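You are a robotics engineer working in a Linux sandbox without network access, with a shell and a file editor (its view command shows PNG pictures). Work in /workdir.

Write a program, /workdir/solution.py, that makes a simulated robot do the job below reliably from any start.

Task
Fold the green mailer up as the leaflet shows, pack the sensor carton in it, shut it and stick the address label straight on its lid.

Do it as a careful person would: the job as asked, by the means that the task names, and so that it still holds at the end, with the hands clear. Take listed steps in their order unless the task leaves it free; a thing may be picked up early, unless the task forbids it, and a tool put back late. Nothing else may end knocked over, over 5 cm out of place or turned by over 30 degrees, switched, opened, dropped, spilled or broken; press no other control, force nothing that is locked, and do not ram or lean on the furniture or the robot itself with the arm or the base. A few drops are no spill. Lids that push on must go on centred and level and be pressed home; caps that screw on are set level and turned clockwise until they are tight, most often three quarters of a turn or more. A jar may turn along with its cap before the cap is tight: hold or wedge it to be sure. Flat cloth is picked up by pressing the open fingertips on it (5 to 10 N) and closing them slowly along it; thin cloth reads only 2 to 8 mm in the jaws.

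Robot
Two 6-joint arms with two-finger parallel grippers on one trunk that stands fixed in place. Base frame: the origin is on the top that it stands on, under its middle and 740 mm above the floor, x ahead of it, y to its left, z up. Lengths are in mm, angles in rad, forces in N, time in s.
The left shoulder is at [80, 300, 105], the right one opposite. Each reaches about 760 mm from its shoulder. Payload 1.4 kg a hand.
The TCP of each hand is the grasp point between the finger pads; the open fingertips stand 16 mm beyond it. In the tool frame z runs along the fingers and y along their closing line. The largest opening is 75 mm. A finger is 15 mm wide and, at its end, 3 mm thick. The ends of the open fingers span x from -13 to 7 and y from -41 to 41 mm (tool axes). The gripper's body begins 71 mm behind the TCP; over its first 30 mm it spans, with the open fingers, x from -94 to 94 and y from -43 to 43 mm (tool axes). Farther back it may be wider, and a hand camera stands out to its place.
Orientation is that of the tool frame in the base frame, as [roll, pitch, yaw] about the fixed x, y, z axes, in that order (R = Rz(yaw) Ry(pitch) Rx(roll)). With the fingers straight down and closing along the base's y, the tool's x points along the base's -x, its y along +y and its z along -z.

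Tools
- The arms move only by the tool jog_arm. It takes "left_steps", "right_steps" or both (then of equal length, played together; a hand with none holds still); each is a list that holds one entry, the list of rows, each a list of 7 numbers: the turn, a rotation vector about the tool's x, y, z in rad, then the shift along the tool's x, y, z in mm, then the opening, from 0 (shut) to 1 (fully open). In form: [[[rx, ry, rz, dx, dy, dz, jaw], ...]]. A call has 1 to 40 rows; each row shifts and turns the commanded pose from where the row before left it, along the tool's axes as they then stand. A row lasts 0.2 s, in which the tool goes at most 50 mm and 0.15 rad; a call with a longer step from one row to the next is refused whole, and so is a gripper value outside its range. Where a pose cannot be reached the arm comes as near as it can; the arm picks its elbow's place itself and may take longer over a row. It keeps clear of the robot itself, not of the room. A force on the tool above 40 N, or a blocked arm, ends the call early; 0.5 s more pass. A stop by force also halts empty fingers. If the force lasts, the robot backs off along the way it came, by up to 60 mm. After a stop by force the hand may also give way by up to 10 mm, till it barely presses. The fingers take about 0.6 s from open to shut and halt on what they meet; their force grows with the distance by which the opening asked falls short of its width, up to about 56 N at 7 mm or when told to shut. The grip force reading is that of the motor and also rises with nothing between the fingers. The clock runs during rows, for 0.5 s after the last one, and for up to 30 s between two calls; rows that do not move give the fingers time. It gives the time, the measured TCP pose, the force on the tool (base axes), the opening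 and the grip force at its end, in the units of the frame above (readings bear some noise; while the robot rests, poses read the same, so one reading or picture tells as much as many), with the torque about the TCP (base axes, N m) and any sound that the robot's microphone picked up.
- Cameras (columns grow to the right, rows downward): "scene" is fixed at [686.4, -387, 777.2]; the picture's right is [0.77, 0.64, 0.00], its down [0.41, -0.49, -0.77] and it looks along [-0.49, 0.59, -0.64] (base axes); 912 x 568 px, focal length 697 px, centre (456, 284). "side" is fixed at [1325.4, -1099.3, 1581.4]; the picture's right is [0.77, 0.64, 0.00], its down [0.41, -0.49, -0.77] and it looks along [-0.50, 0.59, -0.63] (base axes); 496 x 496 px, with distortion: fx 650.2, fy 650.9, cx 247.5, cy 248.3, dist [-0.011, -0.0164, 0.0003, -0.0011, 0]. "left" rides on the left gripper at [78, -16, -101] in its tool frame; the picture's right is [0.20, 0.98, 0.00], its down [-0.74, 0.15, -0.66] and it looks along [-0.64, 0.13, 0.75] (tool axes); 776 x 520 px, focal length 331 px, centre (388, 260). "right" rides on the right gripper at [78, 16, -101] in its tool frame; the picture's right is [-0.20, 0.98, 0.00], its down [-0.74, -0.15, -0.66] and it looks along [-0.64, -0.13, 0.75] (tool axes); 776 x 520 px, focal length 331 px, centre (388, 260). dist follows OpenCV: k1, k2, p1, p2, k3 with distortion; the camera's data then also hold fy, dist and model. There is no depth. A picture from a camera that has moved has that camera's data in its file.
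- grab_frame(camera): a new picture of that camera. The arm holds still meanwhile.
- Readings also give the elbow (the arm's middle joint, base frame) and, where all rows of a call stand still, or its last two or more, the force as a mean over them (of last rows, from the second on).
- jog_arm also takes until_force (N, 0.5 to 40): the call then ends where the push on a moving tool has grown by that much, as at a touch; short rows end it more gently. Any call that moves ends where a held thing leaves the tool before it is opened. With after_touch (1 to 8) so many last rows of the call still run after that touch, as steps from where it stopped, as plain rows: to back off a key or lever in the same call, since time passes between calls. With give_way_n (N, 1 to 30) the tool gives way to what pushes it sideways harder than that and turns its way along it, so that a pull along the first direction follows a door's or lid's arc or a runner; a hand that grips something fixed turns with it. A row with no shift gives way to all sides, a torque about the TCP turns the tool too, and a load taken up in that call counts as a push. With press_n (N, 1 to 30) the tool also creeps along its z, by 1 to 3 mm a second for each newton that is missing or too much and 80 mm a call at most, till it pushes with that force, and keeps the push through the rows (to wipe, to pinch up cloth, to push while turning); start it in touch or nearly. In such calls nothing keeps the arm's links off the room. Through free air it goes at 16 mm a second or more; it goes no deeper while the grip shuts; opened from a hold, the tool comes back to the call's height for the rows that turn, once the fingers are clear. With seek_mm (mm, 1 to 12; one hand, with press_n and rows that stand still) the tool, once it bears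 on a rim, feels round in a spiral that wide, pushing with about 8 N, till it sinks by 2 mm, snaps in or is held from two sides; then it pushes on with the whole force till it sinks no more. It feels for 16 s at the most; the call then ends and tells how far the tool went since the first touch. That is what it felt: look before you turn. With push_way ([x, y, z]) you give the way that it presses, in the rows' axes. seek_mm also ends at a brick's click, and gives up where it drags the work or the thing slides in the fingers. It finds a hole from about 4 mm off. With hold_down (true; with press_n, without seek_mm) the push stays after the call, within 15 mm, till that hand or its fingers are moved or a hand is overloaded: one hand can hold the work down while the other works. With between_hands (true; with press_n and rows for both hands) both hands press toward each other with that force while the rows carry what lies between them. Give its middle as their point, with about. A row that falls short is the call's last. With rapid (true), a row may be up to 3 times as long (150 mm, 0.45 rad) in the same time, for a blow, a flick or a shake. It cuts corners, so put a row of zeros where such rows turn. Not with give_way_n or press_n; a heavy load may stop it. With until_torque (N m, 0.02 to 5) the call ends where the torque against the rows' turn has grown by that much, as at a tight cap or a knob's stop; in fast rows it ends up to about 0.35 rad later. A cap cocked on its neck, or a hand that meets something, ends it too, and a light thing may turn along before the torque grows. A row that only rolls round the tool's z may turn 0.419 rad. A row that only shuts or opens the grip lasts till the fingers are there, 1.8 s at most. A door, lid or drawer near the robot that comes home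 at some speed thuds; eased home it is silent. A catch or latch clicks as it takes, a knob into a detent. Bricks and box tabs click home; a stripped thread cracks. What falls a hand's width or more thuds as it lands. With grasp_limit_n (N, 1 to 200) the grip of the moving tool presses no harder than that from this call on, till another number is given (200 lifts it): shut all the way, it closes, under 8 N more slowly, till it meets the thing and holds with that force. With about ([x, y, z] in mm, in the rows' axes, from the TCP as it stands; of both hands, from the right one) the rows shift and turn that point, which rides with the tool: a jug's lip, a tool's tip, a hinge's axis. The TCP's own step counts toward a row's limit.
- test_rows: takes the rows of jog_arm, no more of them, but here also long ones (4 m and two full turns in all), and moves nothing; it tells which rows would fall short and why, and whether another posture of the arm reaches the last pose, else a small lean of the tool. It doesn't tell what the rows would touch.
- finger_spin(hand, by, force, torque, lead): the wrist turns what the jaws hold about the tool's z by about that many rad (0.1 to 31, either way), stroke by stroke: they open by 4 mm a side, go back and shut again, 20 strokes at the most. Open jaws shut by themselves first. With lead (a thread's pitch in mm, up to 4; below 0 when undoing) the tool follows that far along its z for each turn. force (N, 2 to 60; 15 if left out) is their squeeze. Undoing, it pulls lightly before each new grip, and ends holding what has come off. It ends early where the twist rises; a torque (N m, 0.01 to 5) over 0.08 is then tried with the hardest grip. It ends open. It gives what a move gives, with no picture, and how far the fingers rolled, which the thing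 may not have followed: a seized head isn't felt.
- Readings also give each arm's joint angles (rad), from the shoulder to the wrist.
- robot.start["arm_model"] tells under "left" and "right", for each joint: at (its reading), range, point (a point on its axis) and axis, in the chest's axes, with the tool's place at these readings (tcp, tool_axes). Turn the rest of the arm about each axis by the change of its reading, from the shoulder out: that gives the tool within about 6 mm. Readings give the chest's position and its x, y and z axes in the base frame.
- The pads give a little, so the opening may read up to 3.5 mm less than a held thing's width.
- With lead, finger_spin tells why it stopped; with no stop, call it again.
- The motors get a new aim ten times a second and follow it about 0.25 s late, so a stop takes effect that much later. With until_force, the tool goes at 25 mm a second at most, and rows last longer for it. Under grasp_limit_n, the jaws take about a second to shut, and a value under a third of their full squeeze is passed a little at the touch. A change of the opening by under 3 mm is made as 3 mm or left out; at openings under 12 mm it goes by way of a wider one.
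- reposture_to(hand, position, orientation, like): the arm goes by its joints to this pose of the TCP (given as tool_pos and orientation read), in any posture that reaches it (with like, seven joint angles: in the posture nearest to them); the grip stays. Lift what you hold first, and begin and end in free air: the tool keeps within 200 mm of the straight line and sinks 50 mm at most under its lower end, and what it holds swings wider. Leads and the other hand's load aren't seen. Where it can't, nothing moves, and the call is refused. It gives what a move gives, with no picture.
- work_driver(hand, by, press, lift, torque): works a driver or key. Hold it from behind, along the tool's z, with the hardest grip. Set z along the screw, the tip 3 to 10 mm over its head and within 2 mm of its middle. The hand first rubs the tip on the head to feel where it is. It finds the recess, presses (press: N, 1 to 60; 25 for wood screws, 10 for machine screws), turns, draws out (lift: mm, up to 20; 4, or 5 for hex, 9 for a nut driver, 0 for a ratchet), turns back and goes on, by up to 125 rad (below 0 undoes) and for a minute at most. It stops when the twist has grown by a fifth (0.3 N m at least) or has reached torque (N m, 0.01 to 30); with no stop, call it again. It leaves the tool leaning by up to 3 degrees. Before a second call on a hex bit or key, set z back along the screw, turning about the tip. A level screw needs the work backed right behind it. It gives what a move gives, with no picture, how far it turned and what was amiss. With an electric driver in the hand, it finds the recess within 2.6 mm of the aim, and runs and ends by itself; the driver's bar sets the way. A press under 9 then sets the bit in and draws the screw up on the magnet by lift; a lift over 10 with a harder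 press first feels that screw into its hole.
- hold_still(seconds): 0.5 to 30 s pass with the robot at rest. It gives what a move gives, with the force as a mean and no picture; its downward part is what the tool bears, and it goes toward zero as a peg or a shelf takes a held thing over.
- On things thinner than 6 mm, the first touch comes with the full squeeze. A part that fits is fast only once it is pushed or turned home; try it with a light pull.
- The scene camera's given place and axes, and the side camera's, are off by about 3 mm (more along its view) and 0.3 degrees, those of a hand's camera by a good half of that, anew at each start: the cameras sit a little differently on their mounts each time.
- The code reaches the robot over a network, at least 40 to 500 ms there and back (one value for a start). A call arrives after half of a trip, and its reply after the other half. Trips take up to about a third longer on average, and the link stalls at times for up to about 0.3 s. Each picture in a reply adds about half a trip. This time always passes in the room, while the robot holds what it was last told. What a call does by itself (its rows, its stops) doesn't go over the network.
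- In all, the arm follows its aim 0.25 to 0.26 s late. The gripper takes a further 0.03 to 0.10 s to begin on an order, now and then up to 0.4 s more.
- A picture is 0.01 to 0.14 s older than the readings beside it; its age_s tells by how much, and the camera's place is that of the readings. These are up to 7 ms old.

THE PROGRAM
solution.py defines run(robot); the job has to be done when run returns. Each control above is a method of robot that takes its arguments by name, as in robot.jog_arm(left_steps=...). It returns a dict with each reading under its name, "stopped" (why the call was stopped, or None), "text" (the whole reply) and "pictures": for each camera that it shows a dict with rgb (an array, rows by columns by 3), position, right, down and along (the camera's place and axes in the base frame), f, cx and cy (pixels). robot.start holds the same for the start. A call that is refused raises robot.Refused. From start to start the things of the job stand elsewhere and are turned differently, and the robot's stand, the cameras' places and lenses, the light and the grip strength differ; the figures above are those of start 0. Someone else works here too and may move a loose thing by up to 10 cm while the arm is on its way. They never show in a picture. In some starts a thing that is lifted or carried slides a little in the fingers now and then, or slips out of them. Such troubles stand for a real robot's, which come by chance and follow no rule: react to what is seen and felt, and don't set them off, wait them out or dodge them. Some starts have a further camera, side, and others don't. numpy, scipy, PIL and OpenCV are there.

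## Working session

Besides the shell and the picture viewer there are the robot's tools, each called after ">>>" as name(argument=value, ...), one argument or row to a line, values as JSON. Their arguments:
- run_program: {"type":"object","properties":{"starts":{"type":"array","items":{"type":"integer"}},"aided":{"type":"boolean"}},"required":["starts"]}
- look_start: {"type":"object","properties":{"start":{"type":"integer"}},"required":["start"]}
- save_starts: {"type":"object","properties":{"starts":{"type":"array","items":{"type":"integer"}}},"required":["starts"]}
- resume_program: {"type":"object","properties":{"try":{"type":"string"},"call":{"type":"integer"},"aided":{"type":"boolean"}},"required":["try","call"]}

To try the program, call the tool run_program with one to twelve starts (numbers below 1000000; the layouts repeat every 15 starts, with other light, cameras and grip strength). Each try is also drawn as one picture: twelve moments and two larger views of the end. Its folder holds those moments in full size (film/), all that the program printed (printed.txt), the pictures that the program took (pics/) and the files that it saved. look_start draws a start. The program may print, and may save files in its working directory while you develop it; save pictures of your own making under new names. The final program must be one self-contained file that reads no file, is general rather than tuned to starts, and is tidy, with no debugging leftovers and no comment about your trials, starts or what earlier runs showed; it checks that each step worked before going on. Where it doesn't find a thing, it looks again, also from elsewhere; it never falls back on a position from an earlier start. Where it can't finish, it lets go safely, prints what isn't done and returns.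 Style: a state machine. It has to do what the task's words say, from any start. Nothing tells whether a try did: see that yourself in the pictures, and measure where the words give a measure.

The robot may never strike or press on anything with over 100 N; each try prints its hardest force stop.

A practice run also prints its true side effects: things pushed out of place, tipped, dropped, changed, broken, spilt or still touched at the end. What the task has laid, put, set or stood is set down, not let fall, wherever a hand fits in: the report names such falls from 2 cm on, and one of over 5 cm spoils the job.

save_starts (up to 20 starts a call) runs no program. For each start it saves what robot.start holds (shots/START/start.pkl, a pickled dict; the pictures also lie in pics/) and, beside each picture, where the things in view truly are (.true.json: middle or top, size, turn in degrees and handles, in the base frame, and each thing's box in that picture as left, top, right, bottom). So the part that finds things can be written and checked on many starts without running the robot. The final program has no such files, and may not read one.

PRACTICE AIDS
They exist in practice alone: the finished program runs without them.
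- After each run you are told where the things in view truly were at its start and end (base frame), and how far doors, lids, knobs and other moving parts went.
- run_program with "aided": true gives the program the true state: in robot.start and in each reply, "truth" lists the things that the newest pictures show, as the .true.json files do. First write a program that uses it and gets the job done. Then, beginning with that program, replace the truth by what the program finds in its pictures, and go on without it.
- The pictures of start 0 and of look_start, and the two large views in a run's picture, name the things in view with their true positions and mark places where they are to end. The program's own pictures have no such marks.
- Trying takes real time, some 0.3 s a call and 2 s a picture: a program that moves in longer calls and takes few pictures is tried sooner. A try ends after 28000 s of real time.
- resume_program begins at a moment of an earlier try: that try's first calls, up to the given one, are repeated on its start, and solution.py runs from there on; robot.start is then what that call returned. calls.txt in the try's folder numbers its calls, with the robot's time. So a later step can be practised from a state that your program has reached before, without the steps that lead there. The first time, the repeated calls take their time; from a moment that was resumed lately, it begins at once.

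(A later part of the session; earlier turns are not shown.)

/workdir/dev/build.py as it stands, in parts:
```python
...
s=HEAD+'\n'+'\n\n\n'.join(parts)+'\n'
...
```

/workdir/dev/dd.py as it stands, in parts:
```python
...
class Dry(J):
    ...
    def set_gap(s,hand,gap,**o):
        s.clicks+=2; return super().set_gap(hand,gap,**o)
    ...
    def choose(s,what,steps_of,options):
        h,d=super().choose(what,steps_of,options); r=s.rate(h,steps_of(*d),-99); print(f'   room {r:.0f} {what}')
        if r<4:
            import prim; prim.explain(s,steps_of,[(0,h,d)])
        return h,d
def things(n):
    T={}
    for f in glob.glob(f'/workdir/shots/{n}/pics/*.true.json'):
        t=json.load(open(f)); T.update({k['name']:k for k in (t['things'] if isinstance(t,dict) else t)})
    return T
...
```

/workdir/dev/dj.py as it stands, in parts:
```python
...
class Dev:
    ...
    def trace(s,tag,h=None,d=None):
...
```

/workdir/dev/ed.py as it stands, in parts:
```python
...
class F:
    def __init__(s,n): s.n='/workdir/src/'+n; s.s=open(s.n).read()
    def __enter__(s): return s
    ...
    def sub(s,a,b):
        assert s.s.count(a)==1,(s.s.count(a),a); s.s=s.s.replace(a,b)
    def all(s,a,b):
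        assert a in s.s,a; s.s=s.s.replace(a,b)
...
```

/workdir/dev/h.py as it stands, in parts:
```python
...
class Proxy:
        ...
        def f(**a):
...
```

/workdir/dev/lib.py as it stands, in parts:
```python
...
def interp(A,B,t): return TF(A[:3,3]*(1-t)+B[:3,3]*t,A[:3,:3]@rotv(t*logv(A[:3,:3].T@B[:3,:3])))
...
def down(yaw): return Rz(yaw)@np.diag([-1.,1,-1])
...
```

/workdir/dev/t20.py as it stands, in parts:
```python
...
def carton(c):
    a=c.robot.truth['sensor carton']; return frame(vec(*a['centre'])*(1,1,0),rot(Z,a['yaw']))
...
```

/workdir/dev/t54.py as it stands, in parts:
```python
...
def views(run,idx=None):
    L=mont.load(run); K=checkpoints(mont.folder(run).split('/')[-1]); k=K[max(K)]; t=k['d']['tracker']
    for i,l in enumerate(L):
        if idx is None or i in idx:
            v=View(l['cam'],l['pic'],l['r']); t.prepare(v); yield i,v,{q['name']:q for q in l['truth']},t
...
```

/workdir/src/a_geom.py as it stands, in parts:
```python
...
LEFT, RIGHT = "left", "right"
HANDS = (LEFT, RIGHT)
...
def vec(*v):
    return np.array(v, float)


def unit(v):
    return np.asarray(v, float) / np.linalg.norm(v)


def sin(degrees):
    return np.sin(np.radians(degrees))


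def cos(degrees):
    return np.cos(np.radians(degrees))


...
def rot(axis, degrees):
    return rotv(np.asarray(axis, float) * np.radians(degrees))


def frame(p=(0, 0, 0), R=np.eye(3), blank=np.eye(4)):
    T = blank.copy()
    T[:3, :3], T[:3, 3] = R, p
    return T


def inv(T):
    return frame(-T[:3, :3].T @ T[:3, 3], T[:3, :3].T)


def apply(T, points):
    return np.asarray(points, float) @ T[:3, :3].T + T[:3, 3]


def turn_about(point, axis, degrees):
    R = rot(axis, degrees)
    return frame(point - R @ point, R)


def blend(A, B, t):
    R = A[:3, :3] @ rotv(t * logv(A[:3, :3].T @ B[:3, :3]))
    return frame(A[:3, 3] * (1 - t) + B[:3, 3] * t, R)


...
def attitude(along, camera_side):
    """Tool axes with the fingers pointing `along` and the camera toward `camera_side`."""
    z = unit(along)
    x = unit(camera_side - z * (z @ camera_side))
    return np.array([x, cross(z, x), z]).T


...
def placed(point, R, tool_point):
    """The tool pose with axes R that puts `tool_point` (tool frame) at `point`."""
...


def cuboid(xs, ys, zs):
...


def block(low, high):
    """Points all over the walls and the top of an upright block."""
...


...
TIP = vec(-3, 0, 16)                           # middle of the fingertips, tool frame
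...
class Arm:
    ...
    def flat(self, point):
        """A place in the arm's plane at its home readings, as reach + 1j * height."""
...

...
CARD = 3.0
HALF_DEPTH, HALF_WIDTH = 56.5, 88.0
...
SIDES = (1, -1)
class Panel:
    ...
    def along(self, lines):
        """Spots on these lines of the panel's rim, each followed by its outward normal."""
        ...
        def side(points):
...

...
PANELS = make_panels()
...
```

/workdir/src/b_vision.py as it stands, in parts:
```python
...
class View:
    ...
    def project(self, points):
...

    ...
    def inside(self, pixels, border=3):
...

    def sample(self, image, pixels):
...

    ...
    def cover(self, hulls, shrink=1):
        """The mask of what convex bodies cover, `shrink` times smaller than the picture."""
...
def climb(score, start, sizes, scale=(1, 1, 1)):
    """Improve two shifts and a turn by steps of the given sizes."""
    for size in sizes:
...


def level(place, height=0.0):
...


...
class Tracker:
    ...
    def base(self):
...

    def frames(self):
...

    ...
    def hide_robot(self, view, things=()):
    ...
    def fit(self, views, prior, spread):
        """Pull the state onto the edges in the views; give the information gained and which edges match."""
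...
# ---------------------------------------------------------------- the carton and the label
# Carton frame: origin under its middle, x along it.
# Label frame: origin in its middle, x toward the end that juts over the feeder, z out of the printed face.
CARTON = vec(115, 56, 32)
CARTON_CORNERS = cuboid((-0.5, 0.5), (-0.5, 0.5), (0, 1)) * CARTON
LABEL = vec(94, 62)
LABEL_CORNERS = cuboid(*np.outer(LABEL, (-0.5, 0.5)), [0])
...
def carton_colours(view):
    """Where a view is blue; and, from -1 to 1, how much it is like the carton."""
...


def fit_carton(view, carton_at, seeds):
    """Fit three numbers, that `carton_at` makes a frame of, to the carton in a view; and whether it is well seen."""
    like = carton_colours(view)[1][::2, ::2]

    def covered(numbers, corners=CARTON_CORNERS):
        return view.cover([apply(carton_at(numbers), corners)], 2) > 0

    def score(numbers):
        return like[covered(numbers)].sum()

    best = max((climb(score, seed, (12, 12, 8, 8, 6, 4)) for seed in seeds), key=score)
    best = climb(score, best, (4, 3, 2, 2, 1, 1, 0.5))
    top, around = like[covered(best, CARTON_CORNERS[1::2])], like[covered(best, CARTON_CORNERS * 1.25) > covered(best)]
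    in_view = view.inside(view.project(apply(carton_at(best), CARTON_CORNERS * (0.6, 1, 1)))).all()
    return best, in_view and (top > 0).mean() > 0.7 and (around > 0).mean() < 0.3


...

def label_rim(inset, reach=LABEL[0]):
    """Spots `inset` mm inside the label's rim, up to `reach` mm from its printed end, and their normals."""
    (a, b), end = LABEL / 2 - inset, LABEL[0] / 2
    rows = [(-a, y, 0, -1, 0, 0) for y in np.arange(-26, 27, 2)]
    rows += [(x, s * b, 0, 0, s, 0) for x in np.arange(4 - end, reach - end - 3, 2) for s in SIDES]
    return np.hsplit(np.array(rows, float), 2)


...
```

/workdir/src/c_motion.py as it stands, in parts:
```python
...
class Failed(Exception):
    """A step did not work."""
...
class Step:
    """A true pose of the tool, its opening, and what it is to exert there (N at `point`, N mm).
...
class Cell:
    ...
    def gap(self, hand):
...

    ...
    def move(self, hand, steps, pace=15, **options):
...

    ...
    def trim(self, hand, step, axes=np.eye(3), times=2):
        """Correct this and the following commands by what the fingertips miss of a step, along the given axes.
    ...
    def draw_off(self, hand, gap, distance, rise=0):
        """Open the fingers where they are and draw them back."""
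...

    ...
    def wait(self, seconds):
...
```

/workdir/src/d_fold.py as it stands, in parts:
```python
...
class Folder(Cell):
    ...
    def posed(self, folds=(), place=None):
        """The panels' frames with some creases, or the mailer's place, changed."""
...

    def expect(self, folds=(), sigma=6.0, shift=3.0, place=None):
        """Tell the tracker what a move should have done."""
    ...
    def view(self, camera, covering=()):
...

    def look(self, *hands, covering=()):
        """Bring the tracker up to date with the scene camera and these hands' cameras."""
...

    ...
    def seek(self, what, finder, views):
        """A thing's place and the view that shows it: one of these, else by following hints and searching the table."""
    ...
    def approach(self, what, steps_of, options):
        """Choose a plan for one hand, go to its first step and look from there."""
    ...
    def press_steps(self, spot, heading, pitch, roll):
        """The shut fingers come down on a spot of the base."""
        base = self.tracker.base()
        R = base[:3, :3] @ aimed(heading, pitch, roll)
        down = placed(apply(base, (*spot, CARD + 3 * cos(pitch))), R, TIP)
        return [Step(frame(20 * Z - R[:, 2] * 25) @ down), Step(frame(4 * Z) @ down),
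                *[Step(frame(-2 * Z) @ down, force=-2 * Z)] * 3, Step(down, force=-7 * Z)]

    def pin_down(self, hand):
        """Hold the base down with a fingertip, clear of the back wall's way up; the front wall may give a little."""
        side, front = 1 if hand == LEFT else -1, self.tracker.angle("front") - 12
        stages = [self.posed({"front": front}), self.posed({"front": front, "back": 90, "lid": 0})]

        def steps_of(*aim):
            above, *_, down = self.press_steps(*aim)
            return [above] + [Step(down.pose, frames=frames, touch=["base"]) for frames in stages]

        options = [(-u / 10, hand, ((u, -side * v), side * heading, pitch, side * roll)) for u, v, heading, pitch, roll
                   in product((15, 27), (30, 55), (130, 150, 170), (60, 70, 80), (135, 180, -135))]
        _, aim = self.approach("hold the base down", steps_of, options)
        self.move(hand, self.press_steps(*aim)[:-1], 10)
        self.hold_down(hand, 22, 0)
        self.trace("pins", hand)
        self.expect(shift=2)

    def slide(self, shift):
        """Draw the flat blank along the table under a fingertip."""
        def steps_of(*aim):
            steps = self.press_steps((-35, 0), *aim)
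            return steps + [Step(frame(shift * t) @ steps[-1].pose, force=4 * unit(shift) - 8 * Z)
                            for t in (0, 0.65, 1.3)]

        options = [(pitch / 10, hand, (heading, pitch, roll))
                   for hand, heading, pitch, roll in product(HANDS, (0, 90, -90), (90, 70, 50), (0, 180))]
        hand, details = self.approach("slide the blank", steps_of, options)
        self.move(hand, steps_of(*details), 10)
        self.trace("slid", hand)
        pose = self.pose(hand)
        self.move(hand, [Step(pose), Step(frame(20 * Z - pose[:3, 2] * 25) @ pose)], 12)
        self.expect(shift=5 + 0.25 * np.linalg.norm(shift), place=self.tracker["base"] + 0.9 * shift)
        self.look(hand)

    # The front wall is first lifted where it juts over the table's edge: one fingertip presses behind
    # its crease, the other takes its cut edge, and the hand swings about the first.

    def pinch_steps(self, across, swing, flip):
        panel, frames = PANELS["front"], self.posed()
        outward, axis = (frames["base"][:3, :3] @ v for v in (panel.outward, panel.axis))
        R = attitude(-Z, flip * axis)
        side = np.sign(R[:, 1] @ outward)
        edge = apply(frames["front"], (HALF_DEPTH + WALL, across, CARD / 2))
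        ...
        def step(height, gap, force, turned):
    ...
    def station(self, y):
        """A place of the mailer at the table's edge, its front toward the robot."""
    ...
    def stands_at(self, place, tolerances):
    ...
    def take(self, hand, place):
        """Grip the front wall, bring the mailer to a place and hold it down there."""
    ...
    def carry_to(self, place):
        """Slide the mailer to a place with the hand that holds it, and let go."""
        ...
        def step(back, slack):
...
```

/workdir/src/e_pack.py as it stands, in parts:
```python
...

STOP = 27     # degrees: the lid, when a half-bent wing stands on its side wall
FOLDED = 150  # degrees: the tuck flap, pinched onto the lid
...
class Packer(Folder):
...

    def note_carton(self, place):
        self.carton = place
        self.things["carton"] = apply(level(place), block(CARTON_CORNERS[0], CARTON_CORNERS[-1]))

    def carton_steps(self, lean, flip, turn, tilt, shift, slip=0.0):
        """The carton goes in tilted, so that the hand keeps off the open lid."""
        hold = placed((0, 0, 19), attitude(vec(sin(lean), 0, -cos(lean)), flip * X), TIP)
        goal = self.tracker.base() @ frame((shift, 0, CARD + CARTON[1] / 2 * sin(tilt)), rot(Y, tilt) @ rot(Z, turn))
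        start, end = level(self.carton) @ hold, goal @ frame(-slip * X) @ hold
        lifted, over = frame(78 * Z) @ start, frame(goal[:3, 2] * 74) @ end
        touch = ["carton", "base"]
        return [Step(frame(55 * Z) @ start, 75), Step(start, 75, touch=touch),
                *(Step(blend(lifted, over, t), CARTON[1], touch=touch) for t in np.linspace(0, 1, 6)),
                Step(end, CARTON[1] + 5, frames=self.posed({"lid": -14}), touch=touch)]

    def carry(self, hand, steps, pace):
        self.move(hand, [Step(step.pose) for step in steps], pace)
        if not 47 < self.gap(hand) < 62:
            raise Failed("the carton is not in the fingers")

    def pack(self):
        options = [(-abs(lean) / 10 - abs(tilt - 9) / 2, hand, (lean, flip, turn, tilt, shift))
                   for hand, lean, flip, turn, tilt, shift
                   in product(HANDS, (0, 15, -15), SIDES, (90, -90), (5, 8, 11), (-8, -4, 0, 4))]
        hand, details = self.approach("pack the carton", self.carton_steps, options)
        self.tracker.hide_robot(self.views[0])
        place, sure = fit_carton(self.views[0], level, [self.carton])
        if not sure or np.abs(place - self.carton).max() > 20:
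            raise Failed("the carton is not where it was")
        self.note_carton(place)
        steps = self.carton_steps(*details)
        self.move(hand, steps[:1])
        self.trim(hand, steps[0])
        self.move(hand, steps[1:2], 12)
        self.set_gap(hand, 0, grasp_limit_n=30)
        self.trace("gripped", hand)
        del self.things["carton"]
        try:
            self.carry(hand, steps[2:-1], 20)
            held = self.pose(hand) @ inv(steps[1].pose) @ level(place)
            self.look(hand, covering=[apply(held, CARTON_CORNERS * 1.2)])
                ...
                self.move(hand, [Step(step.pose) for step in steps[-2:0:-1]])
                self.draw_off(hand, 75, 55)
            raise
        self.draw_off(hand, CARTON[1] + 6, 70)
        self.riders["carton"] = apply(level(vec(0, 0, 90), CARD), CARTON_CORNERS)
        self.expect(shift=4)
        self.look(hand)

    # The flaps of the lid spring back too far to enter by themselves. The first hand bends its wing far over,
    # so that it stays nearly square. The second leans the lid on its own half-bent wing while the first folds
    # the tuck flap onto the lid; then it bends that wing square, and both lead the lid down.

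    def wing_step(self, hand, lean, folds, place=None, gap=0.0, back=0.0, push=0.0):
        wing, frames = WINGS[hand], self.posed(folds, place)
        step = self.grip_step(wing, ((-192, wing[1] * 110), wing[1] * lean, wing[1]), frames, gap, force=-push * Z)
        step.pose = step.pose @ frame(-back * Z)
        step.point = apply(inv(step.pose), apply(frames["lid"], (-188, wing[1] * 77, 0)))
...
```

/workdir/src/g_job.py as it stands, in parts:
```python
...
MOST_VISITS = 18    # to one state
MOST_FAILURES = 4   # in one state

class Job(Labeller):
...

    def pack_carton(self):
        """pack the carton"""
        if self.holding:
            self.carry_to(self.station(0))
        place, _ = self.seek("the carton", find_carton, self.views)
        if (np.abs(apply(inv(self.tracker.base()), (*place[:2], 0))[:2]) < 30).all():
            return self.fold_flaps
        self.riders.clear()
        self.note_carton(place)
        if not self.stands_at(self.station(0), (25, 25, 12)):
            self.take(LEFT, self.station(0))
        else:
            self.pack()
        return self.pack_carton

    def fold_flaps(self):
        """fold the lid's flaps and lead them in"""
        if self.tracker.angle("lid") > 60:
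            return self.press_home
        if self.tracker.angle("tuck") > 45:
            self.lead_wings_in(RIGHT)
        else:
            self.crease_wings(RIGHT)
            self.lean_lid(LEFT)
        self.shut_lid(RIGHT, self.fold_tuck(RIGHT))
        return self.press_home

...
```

View /workdir/v/m.png

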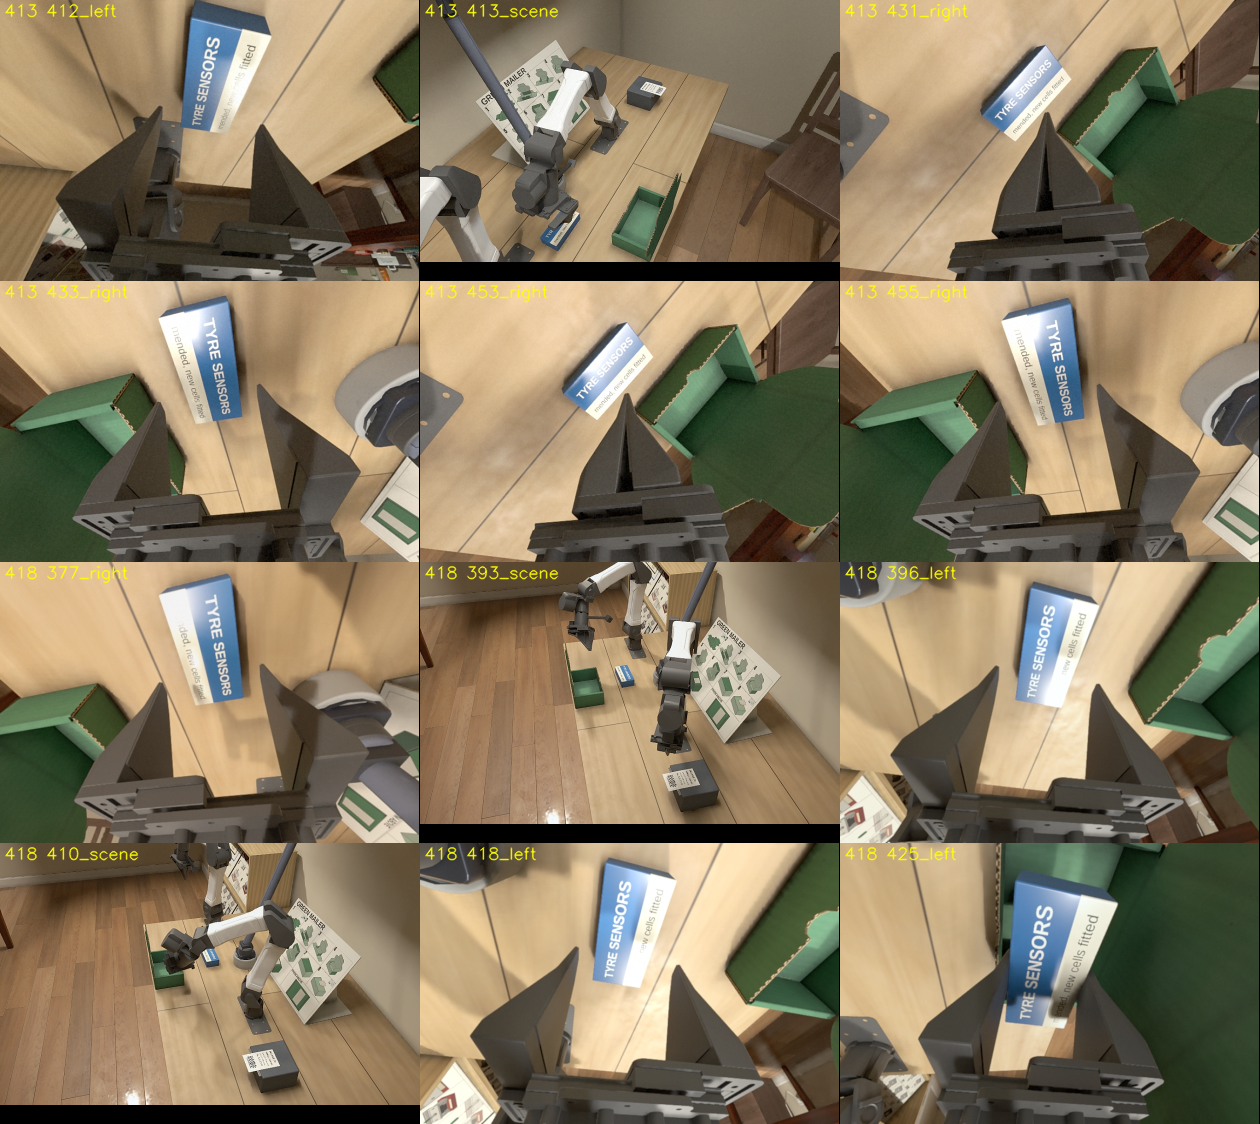

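```bash
cd /workdir/dev; cat ed.py; cat > /tmp/e1.py <<'P'
from ed import F
import re
def between(path,a,b,new):
    p='/workdir/src/'+path; s=open(p).read(); i=s.index(a); j=s.index(b,i); open(p,'w').write(s[:i]+new+s[j:])
with F('b_vision.py') as f:
    f.sub("CARTON_CORNERS = cuboid((-0.5, 0.5), (-0.5, 0.5), (0, 1)) * CARTON\n","")
    f.sub("# Carton frame: origin under its middle, x along it.","# Carton frame: origin under its middle, x along it. Its place is x, y, turn and the height of its top.")
between('b_vision.py','def fit_carton(','def label_rim(','''def carton_corners(height=CARTON[2]):
    """The corners of the carton as it lies flat or, with the greater height, on its long side."""
    return cuboid((-0.5, 0.5), (-0.5, 0.5), (0, 1)) * (CARTON[0], CARTON[1:].sum() - height, height)


def fit_carton(view, carton_at, seeds, heights=CARTON[2:]):
    """Fit three numbers, that `carton_at` makes a frame of, and one of the heights to the carton in a view;
    and whether it is well seen."""
    like = carton_colours(view)[1][::2, ::2]

    def covered(numbers, corners):
        return view.cover([apply(carton_at(numbers), corners)], 2) > 0

    def fitted(height):
        corners = carton_corners(height)

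        def score(numbers):
            return like[covered(numbers, corners)].sum()

        best = max((climb(score, seed, (12, 12, 8, 8, 6, 4)) for seed in seeds), key=score)
        best = climb(score, best, (4, 3, 2, 2, 1, 1, 0.5))
        top, around = like[covered(best, corners[1::2])], like[covered(best, corners * 1.25) > covered(best, corners)]
        in_view = view.inside(view.project(apply(carton_at(best), corners * (0.6, 1, 1)))).all()
        return score(best), vec(*best, height), in_view and (top > 0).mean() > 0.7 and (around > 0).mean() < 0.3

    return max(map(fitted, heights), key=lambda fit: fit[0])[1:]


def find_carton(view):
    """The likeliest place of the carton, flat on the table, if any, and whether that is sure."""
    grid = cuboid(np.arange(-60, 560, 5), np.arange(-650, 650, 5), [CARTON[2]])
    pixels = view.project(grid)
    spots = grid[(view.sample(1.0 * carton_colours(view)[0], pixels) > 0.5) & view.inside(pixels), :2]
    if len(spots) < 8:
        return None, False
    middle = spots[cKDTree(spots).query_ball_point(spots, 40, return_length=True).argmax()]
    middle = spots[np.linalg.norm(spots - middle, axis=1) < CARTON[0]].mean(0)
    return fit_carton(view, level, [vec(*middle, yaw) for yaw in range(0, 180, 20)])


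''')
with F('d_fold.py') as f:
    f.sub('"""The shut fingers come down on a spot of the base."""','"""The shut fingers come down on a spot (mailer frame)."""')
    f.sub("apply(base, (*spot, CARD + 3 * cos(pitch)))","apply(base, spot + 3 * cos(pitch) * Z)")
    f.sub('''        options = [(-u / 10, hand, ((u, -side * v), side * heading, pitch, side * roll)) for u, v, heading, pitch, roll
                   in product((15, 27), (30, 55), (130, 150, 170), (60, 70, 80), (135, 180, -135))]''',
'''        options = [(-u / 10, hand, ((u, -side * v, CARD), side * heading, pitch, side * roll))
                   for u, v, heading, pitch, roll
                   in product((15, 27), (30, 55), (130, 150, 170), (60, 70, 80), (135, 180, -135))]''')
between('d_fold.py','    def slide(self, shift):','    # The front wall is first lifted','''    def draw_along(self, what, spot, shift):
        """Press a fingertip on a spot (mailer frame) and draw what is under it along. Gives the hand."""
        def steps_of(*aim):
            steps = self.press_steps(spot, *aim)
            return steps + [Step(frame(shift * t) @ steps[-1].pose, force=4 * unit(shift) - 8 * Z)
                            for t in (0, 0.65, 1.3)]

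        options = [(pitch / 10, hand, (heading, pitch, roll))
                   for hand, heading, pitch, roll in product(HANDS, (0, 90, -90), (90, 70, 50), (0, 180))]
        hand, details = self.approach(what, steps_of, options)
        self.trim(hand, steps_of(*details)[0], np.eye(3)[:2], 1)
        self.move(hand, steps_of(*details), 10)
        pose = self.pose(hand)
        self.move(hand, [Step(pose), Step(frame(20 * Z - pose[:3, 2] * 25) @ pose)], 12)
        return hand

    def slide(self, shift):
        hand = self.draw_along("slide the blank", vec(-35, 0, CARD), shift)
        self.expect(shift=5 + 0.25 * np.linalg.norm(shift), place=self.tracker["base"] + 0.9 * shift)
        self.look(hand)

''')
between('e_pack.py','    def note_carton(self, place):',"    # The flaps of the lid spring back",'''    def note_carton(self, place):
        self.carton, self.carton_width = place, CARTON[1:].sum() - place[3]
        self.things["carton"] = apply(level(place), block(*carton_corners(place[3])[[0, -1]]))

    def sight_carton(self, view, place=None):
        """Like find_carton, but it may be on its side or behind a wall, so only a view from above is sure."""
        place = find_carton(view)[0] if place is None else place
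        if place is None:
            return None, False
        eye = view.pose[:3, 3]
        self.tracker.hide_robot(view, [apply(T, PANELS[name].slab) for name, T in self.tracker.frames().items()
                                       if apply(inv(T), [eye, (*place[:2], 20)])[:, 2].prod() < 0])
        place, sure = fit_carton(view, level, [place[:3]], CARTON[1:])
        _, aside, above = apply(inv(level(place)), eye)
        return place, sure and view.camera in HANDS and abs(aside) < 0.5 * above

    def carton_top(self):
        """The middle of the carton's top, mailer frame."""
        return apply(inv(self.tracker.base()), self.carton[[0, 1, 3]])

    def off_mailer(self, points):
        """How far each point is beside the mailer's walls; less than 0 between them."""
        return (np.abs(apply(inv(self.tracker.base()), points)[..., :2]) - (HALF_DEPTH, HALF_WIDTH)).max(-1)

    def carton_inside(self):
        return self.off_mailer(self.carton[[0, 1, 3]]) < 0

    def carton_steps(self, lean, flip, slant, goal, slip=0.0):
        """The hand takes the carton aslant, and carries it to the goal (mailer frame): low, but over the walls."""
        grip, width, corners = (self.carton[3] - 13) * Z, self.carton_width, carton_corners(self.carton[3])
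        hold, goal = placed(grip, attitude(vec(sin(lean), 0, -cos(lean)), flip * X), TIP), self.tracker.base() @ goal
        start, end = level(self.carton) @ turn_about(grip, X, slant) @ hold, goal @ frame(-slip * X) @ hold
        way = [blend(frame(78 * Z) @ start, frame(goal[:3, 2] * 74) @ end, t) for t in np.linspace(0, 1, 6)]
        outline = apply(inv(hold), np.vstack([corners, corners * (0.33, 1, 1)]))
        dips = np.interp([self.off_mailer(apply(pose, outline)).min() for pose in way], (35, 80), (0, 45))
        touch = ["carton", "base"]
        return [Step(frame(55 * Z) @ start, width + 19), Step(start, width + 19, touch=touch),
                *(Step(frame(-dip * Z) @ pose, width, touch=touch) for pose, dip in zip(way, dips)),
                Step(end, width + 5, frames=self.posed({"lid": -14}), touch=touch)]

    def carton_options(self):
        """Ways to put a flat carton in, tilted so that the hand keeps off the open lid, or one on its side out.
        None of them if there is no room for that."""
        if self.carton[3] == CARTON[2]:
            goals = [(-abs(tilt - 9) / 2, frame((shift, 0, CARD + CARTON[1] / 2 * sin(tilt)), rot(Y, tilt)))
                     for tilt, shift in product((5, 8, 11), (-8, -4, 0, 4))]
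        else:
            goals = [(0, frame(OPEN_SPOT))]
        slants = (0, 12, -12, 20, -20) if self.carton_inside() else (0,)
        options = [(bonus - abs(lean) / 10 - abs(slant) / 4, hand, (lean, flip, slant, goal @ frame(R=rot(Z, turn))))
                   for hand, lean, flip, slant, turn, (bonus, goal)
                   in product(HANDS, (0, 15, -15), SIDES, slants, (90, -90), goals)]
        fingers = apply(level(self.carton), cuboid((-8, 8), vec(*SIDES) * (self.carton_width / 2 + 13), [0]))
        if np.abs(self.off_mailer(fingers)).min() > 7 and len(set(self.off_mailer(fingers) > 0)) == 1:
            with suppress(Failed):
                self.choose("move the carton", self.carton_steps, options)
                return options
        return []

    def carry(self, hand, steps, pace):
        if steps and not self.move(hand, [Step(step.pose) for step in steps], pace):
            self.wait(1.5)
        if not -9 < self.gap(hand) - self.carton_width < 6:
            raise Failed("the carton is not in the fingers")

    def set_back(self, hand, steps):
        """Take what the fingers still hold back along the way it came, and let go."""
        for _ in range(2):
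            here = np.argmin([np.linalg.norm((step.pose - self.pose(hand))[:3, 3]) for step in steps[1:-1]]) + 1
            if self.gap(hand) < 20 or self.move(hand, [Step(step.pose) for step in steps[here:0:-1]], 12):
                break
            self.wait(1.5)
        self.draw_off(hand, min(75, self.gap(hand) + 16) if self.gap(hand) > 20 else 0, 55)
        self.floor = CARTON[1]  # till the carton is seen again

    def move_carton(self, options):
        """False if a close look shows that it lies otherwise than was thought."""
        hand, details = self.approach("move the carton", self.carton_steps, options)
        place, sure = self.sight_carton(self.views[0], self.carton)
        self.trace("close", None, (place, sure))
        if not sure:
            raise Failed("the carton is not where it was")
        moved = np.abs(place - self.carton).max() > 20
        self.note_carton(place)
        if moved:
            return False
        steps = self.carton_steps(*details)
        self.move(hand, steps[:1])
        self.trim(hand, steps[0])
        self.move(hand, steps[1:2], 12)
        self.set_gap(hand, 0, grasp_limit_n=30)
        del self.things["carton"]
        try:
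            self.carry(hand, [], 0)
            self.carry(hand, steps[2:-1], 20)
            held = self.pose(hand) @ inv(self.carton_steps(*details[:2], 0, details[3])[1].pose) @ level(place)
            self.look(hand, covering=[apply(held, carton_corners(place[3]) * 1.2)])
            self.tracker.hide_robot(self.views[0])
            slip, sure = fit_carton(self.views[0], lambda n: held @ frame((n[0], 0, n[1] / 2), rot(Y, n[2] / 2)),
                                    [np.zeros(3)], place[3:])
            *_, over, down = self.carton_steps(*details, slip[0] * sure)
            self.carry(hand, [over], 10)
            self.trim(hand, over)
            self.carry(hand, [down], 10)
            if self.pose(hand)[2, 3] > down.pose[2, 3] + 22:
                raise Failed("the carton caught on a wall")
        except Failed:
            self.set_back(hand, steps)
            raise
        self.draw_off(hand, self.carton_width + 6, 70)
        self.note_carton(vec(*apply(self.tracker.base(), details[3][:3, 3])[:2], self.tracker["base"][2] + 90, place[3]))
        self.expect(shift=4)
        self.look(hand)
        return True

    def draw_carton(self):
        """Draw the carton by its top toward more room; across its length if it is on its side, which lays it flat."""
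        top, axes = self.carton_top(), self.tracker.base()[:3, :3]
        shift = axes @ ((0 if self.carton_inside() else OPEN_SPOT) - top) * (0.7, 0.7, 0)
        if self.carton[3] > CARTON[2]:
            across = level(self.carton)[:3, 1]
            shift = across * np.copysign(48, across @ shift)
        hand = self.draw_along("draw the carton along", top, unit(shift) * np.clip(np.linalg.norm(shift), 5, 70))
        self.note_carton(self.carton + (*shift[:2], 0, 0))
        self.expect(shift=6)
        self.look(hand)

''')
with F('e_pack.py') as f:
    f.sub("STOP = 27 ","OPEN_SPOT = vec(160, 40, 0)  # mailer frame: where the carton has room on all sides\nSTOP = 27 ")
between('g_job.py','    def pack_carton(self):','    def fold_flaps(self):','''    def pack_carton(self):
        """pack the carton"""
        if self.holding:
            self.carry_to(self.station(0))
        self.note_carton(self.seek("the carton", self.sight_carton, self.views)[0])
        self.floor, flat, inside = 0.0, self.carton[3] == CARTON[2], self.carton_inside()
        if flat and not inside and not self.stands_at(self.station(0), (25, 25, 12)):
            self.take(LEFT, self.station(0))
            return self.pack_carton
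        options = self.carton_options() if flat or inside else []
        if options:
            return self.check_carton if self.move_carton(options) and flat else self.pack_carton
        self.draw_carton()
        return self.check_carton if flat and inside else self.pack_carton

    def check_carton(self):
        """find the carton in the mailer"""
        self.note_carton(self.seek("the carton", find_carton, self.views)[0])
        if (np.abs(self.carton_top()[:2]) > 30).any():
            return self.pack_carton
        del self.things["carton"]
        self.riders["carton"] = apply(level(vec(0, 0, 90), CARD), carton_corners())
        return self.fold_flaps

''')
with F('g_job.py') as f:
    f.sub("MOST_FAILURES = 4 ","MOST_FAILURES = 6 ")
P
PYTHONPATH=.:$PYTHONPATH python3 /tmp/e1.py; grep -n "CARTON_CORNERS\|find_carton\|\.carton\b" ../src/*.py *.py | grep -v "^../src/e_pack\|^t[0-9]" | cut -c1-150; cat dd.py | cut -c1-220; cat h.py | cut -c1-200 | head -70
```

```text
"""edit helpers"""
class F:
    def __init__(s,n): s.n='/workdir/src/'+n; s.s=open(s.n).read()
    def __enter__(s): return s
    def __exit__(s,t,*a):
        if t is None: open(s.n,'w').write(s.s)
    def sub(s,a,b):
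        assert s.s.count(a)==1,(s.s.count(a),a); s.s=s.s.replace(a,b)
    def all(s,a,b):
        assert a in s.s,a; s.s=s.s.replace(a,b)
    def cut(s,a,b,new=''):
        i=s.s.index(a); j=s.s.index(b,i+1) if b else len(s.s); s.s=s.s[:i]+new+s.s[j:]
../src/b_vision.py:479:def find_carton(view):
../src/g_job.py:22:        for what, finder, note in (("the carton", find_carton, self.note_carton),
../src/g_job.py:124:        self.floor, flat, inside = 0.0, self.carton[3] == CARTON[2], self.carton_inside()
../src/g_job.py:136:        self.note_carton(self.seek("the carton", find_carton, self.views)[0])
dj.py:39:        if T and not s.robot.dry: print('  edge',s.table_edge,'carton err',s.carton[:2]-T['sensor carton']['centre'][:2],'label err',s.label[
tf.py:8:    t0=time.time(); c=find_carton([v]); t1=time.time(); l=find_label(v)
"""dry run of the whole job: python3 dd.py starts..."""
from dj import *
import dry
EDGE={2:355,11:350}
class Dry(J):
    def view(s,*a): return None
    def look(s,*a,**k): s.views=[None,None]
    def survey(s):
        if s.resume: return super().survey()
        p=s.robot; s.table_edge=s.edge; s.tracker.reset('base',p.base(),1); T=s.T
        s.cplace=vec(*T['sensor carton']['centre'][:2],T['sensor carton']['yaw']); s.lplace=vec(*T['address label']['centre'][:2],T['address label']['yaw']-90,75)
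        for pl in (s.cplace,s.lplace): s.view_from_above(pl[:3]*(1,1,0)); print('  view',s.pose(LEFT)[:3,3],s.pose(RIGHT)[:3,3])
        s.note_carton(s.cplace); s.note_label(s.lplace); s.floor=0; s.calibrate(LEFT,4); s.calibrate(RIGHT,3); return s.lift_front
    def seek(s,what,f,v): return (s.tracker['base'] if 'carton' in s.riders else s.cplace) if 'carton' in what else s.lplace,None
    def pack(s):
        Tracker.hide_robot=lambda *v:0
        e_pack.fit_carton=lambda v,at,seeds:(seeds[0],True); super().pack()
    def carry(s,hand,steps,pace): s.move(hand,[Step(t.pose) for t in steps],pace)
    def peel(s):
        f_label.find_label=lambda v:(None,False); f_label.fit_label=lambda *a:(np.zeros(3),True); Tracker.hide_robot=Tracker.update=lambda *v:0; super().peel()
    def set_gap(s,hand,gap,**o):
        s.clicks+=2; return super().set_gap(hand,gap,**o)
    def aims(s,hand,steps): return super().aims(hand,[Step(t.pose,t.gap) for t in steps])
    def choose(s,what,steps_of,options):
        h,d=super().choose(what,steps_of,options); r=s.rate(h,steps_of(*d),-99); print(f'   room {r:.0f} {what}')
        if r<4:
            import prim; prim.explain(s,steps_of,[(0,h,d)])
        return h,d
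def things(n):
    T={}
    for f in glob.glob(f'/workdir/shots/{n}/pics/*.true.json'):
        t=json.load(open(f)); T.update({k['name']:k for k in (t['things'] if isinstance(t,dict) else t)})
    return T
if __name__=='__main__':
    for n in map(int,sys.argv[1:]):
        Dry.edge=EDGE.get(n,398); Dry.T={'address label':dict(centre=[110,565,75],yaw=90),'sensor carton':dict(centre=[120,-90,16],yaw=90),**things(n)}; f=dry.fake(f's{n}'); t0=time.time(); print('START',n); main(f,cls=D
"""development harness: logging proxy, checkpoints, truth"""
import sys,os,pickle,glob,json,time
sys.path.insert(0,'/workdir/src')
from c_motion import *
np.set_printoptions(precision=1,suppress=True,linewidth=200)
TN={'front wall':'front','back wall':'back','lid':'lid','tuck flap':'tuck'}
for s_,w in ((1,'right'),(-1,'left')):
    TN.update({w+' front ear':('front ear',s_),w+' back ear':('back ear',s_),w+' outer wall':('outer',s_),w+' wall top':('top',s_),w+' inner wall':('inner',s_),w+' lid wing':('wing',s_)})
def ab(n): return n[:2].upper() if isinstance(n,str) else ''.join(w[0] for w in n[0].split())+'+-'[n[1]<0]
class Proxy:
    def __init__(s,robot,model=None,calls=0):
        s.robot=robot; s.start=dict(robot.start); s.calls=calls; s.log=[]; s.truth={}; s.Refused=getattr(robot,'Refused',Exception); s.r=s.start; s.dry=getattr(robot,'dry',False) is True; s.tag=''
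        if model: s.start['arm_model']=model
        s.note(s.start)
    def note(s,r):
        for t in r.get('truth') or []: s.truth[t['name'].replace('green mailer','').strip()]=t
    def __getattr__(s,n):
        def f(**a):
            t0=time.time(); rows=len((a.get('left_steps') or a.get('right_steps') or [[]])[0])
            try: r=getattr(s.robot,n)(**a)
            finally:
                if not s.dry: open('times.txt','a').write(f"{s.calls+1} {n} rows {rows} t {s.r['t']:.1f} real {time.time()-t0:.1f}\n")
            s.calls+=1; s.note(r)
            if n=='grab_frame': s.log.append(dict(tag=s.tag,cam=a['camera'],pic=r['pictures'][a['camera']],r={k:v for k,v in s.r.items() if k not in('pictures','text')},truth=list(s.truth.values()),ca
            elif n!='test_rows':
                s.r=r; x=[l for l in r['text'].split('\n') if l and not l.startswith(('t:','left_','right_','chest','left joints','right joints','stops so far'))]
                if x or r['stopped']: print('  TEXT',s.calls,r['stopped'],[l[:160] for l in x if l!=r['stopped']])
            return r
        return f
    def save(s):
        if not s.dry: pickle.dump(s.log,open('log.pkl','wb'))
    def angles(s): return {TN[n]:t['now'] for n,t in s.truth.items() if n in TN}
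    def base(s): t=s.truth['']; return vec(t['centre'][0],t['centre'][1],(t['yaw']-90+180)%360-180)
    def done(s,n):
        A=s.angles(); ok=lambda k:A.get(('outer',k),0)>88 and A.get(('top',k),0)+A.get(('inner',k),0)>176
        return (ok(1) and ok(-1)) if n in('front','back') else not isinstance(n,str) and n[0]!='wing' and ok(n[1])
    def ang(s,*tag):
        print(*tag,' '.join(f"{ab(n)}={a:.0f}" for n,a in s.angles().items() if abs(a)>1.5 and not s.done(n)),'|',s.base(),s.truth['']['tilt'],'c%d'%s.calls,flush=True)
def adopt(c):
    """put the truth into the tracker"""
    p=c.robot; t=c.tracker
    if p.dry and getattr(c,'adopted',0): return
    c.adopted=1; b=p.base(); d=b-t['base']; d[2]=(d[2]+180)%360-180
    if abs(d[2])>90: b[2]+=180; d[2]=(d[2]+360)%360-180
    if np.abs(d).max()>1.5: t.reset('base',b,[1,1,.6])
    for n,a in p.angles().items(): t.reset(n,a,1 if abs(a)>1 else .2)
def see(c,*cams,tag=''):
    c.robot.tag=tag
    for cam in cams:
        v=c.view(cam)
        if not c.robot.dry: m=sum(c.tracker.update(v,3).values()); c.robot.log[-1]['tracker']=(c.tracker.x.copy(),c.tracker.P.copy()); print('  see',cam[0],m,end='')
    print()
def checkpoint(c,name):
    p=c.robot
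    if p.dry: return
    d={k:v for k,v in c.__dict__.items() if k not in('robot','readings','arms','tracker')}
    pickle.dump(dict(d=d,x=c.tracker.x,P=c.tracker.P,calls=p.calls,model=p.start['arm_model'],truth=p.truth,r={k:v for k,v in c.readings.items() if k!='pictures'}),open(f'ck_{name}.pkl','wb')); print(
def begin(robot,ck=None,start=None,calls=0,cls=None):
    cls=cls or Cell
    if ck:
        k=pickle.load(open(glob.glob('/workdir/runs/%s*/ck_%s.pkl'%ck)[0],'rb'))
        if getattr(robot,'dry',0) is True: robot.load(k['r'],k['model'],k['d']['aim'])
        p=Proxy(robot,k['model'],k['calls']); p.truth={**k['truth'],**({} if p.dry else p.truth)}; p.start={**k['r'],**p.start}; p.r=p.start
        c=cls(p); c.__dict__.update(k['d']); c.tracker.x,c.tracker.P=k['x'],k['P']; return c,p
    p=Proxy(robot,pickle.load(open(f'/workdir/shots/{start%15}/start.pkl','rb'))['arm_model'] if start is not None else None,calls); return cls(p),p
def show(c,h,tag='',pt=TIP):
    T=inv(c.tracker.base())@c.pose(h); print(' ',tag,h[0],apply(T,pt),'z',T[:3,2].round(2).tolist(),'F',vec(*c.readings[h+'_contact_force']),'gap',c.gap(h),'grip',c.readings[h+'_gripper_force'])
```

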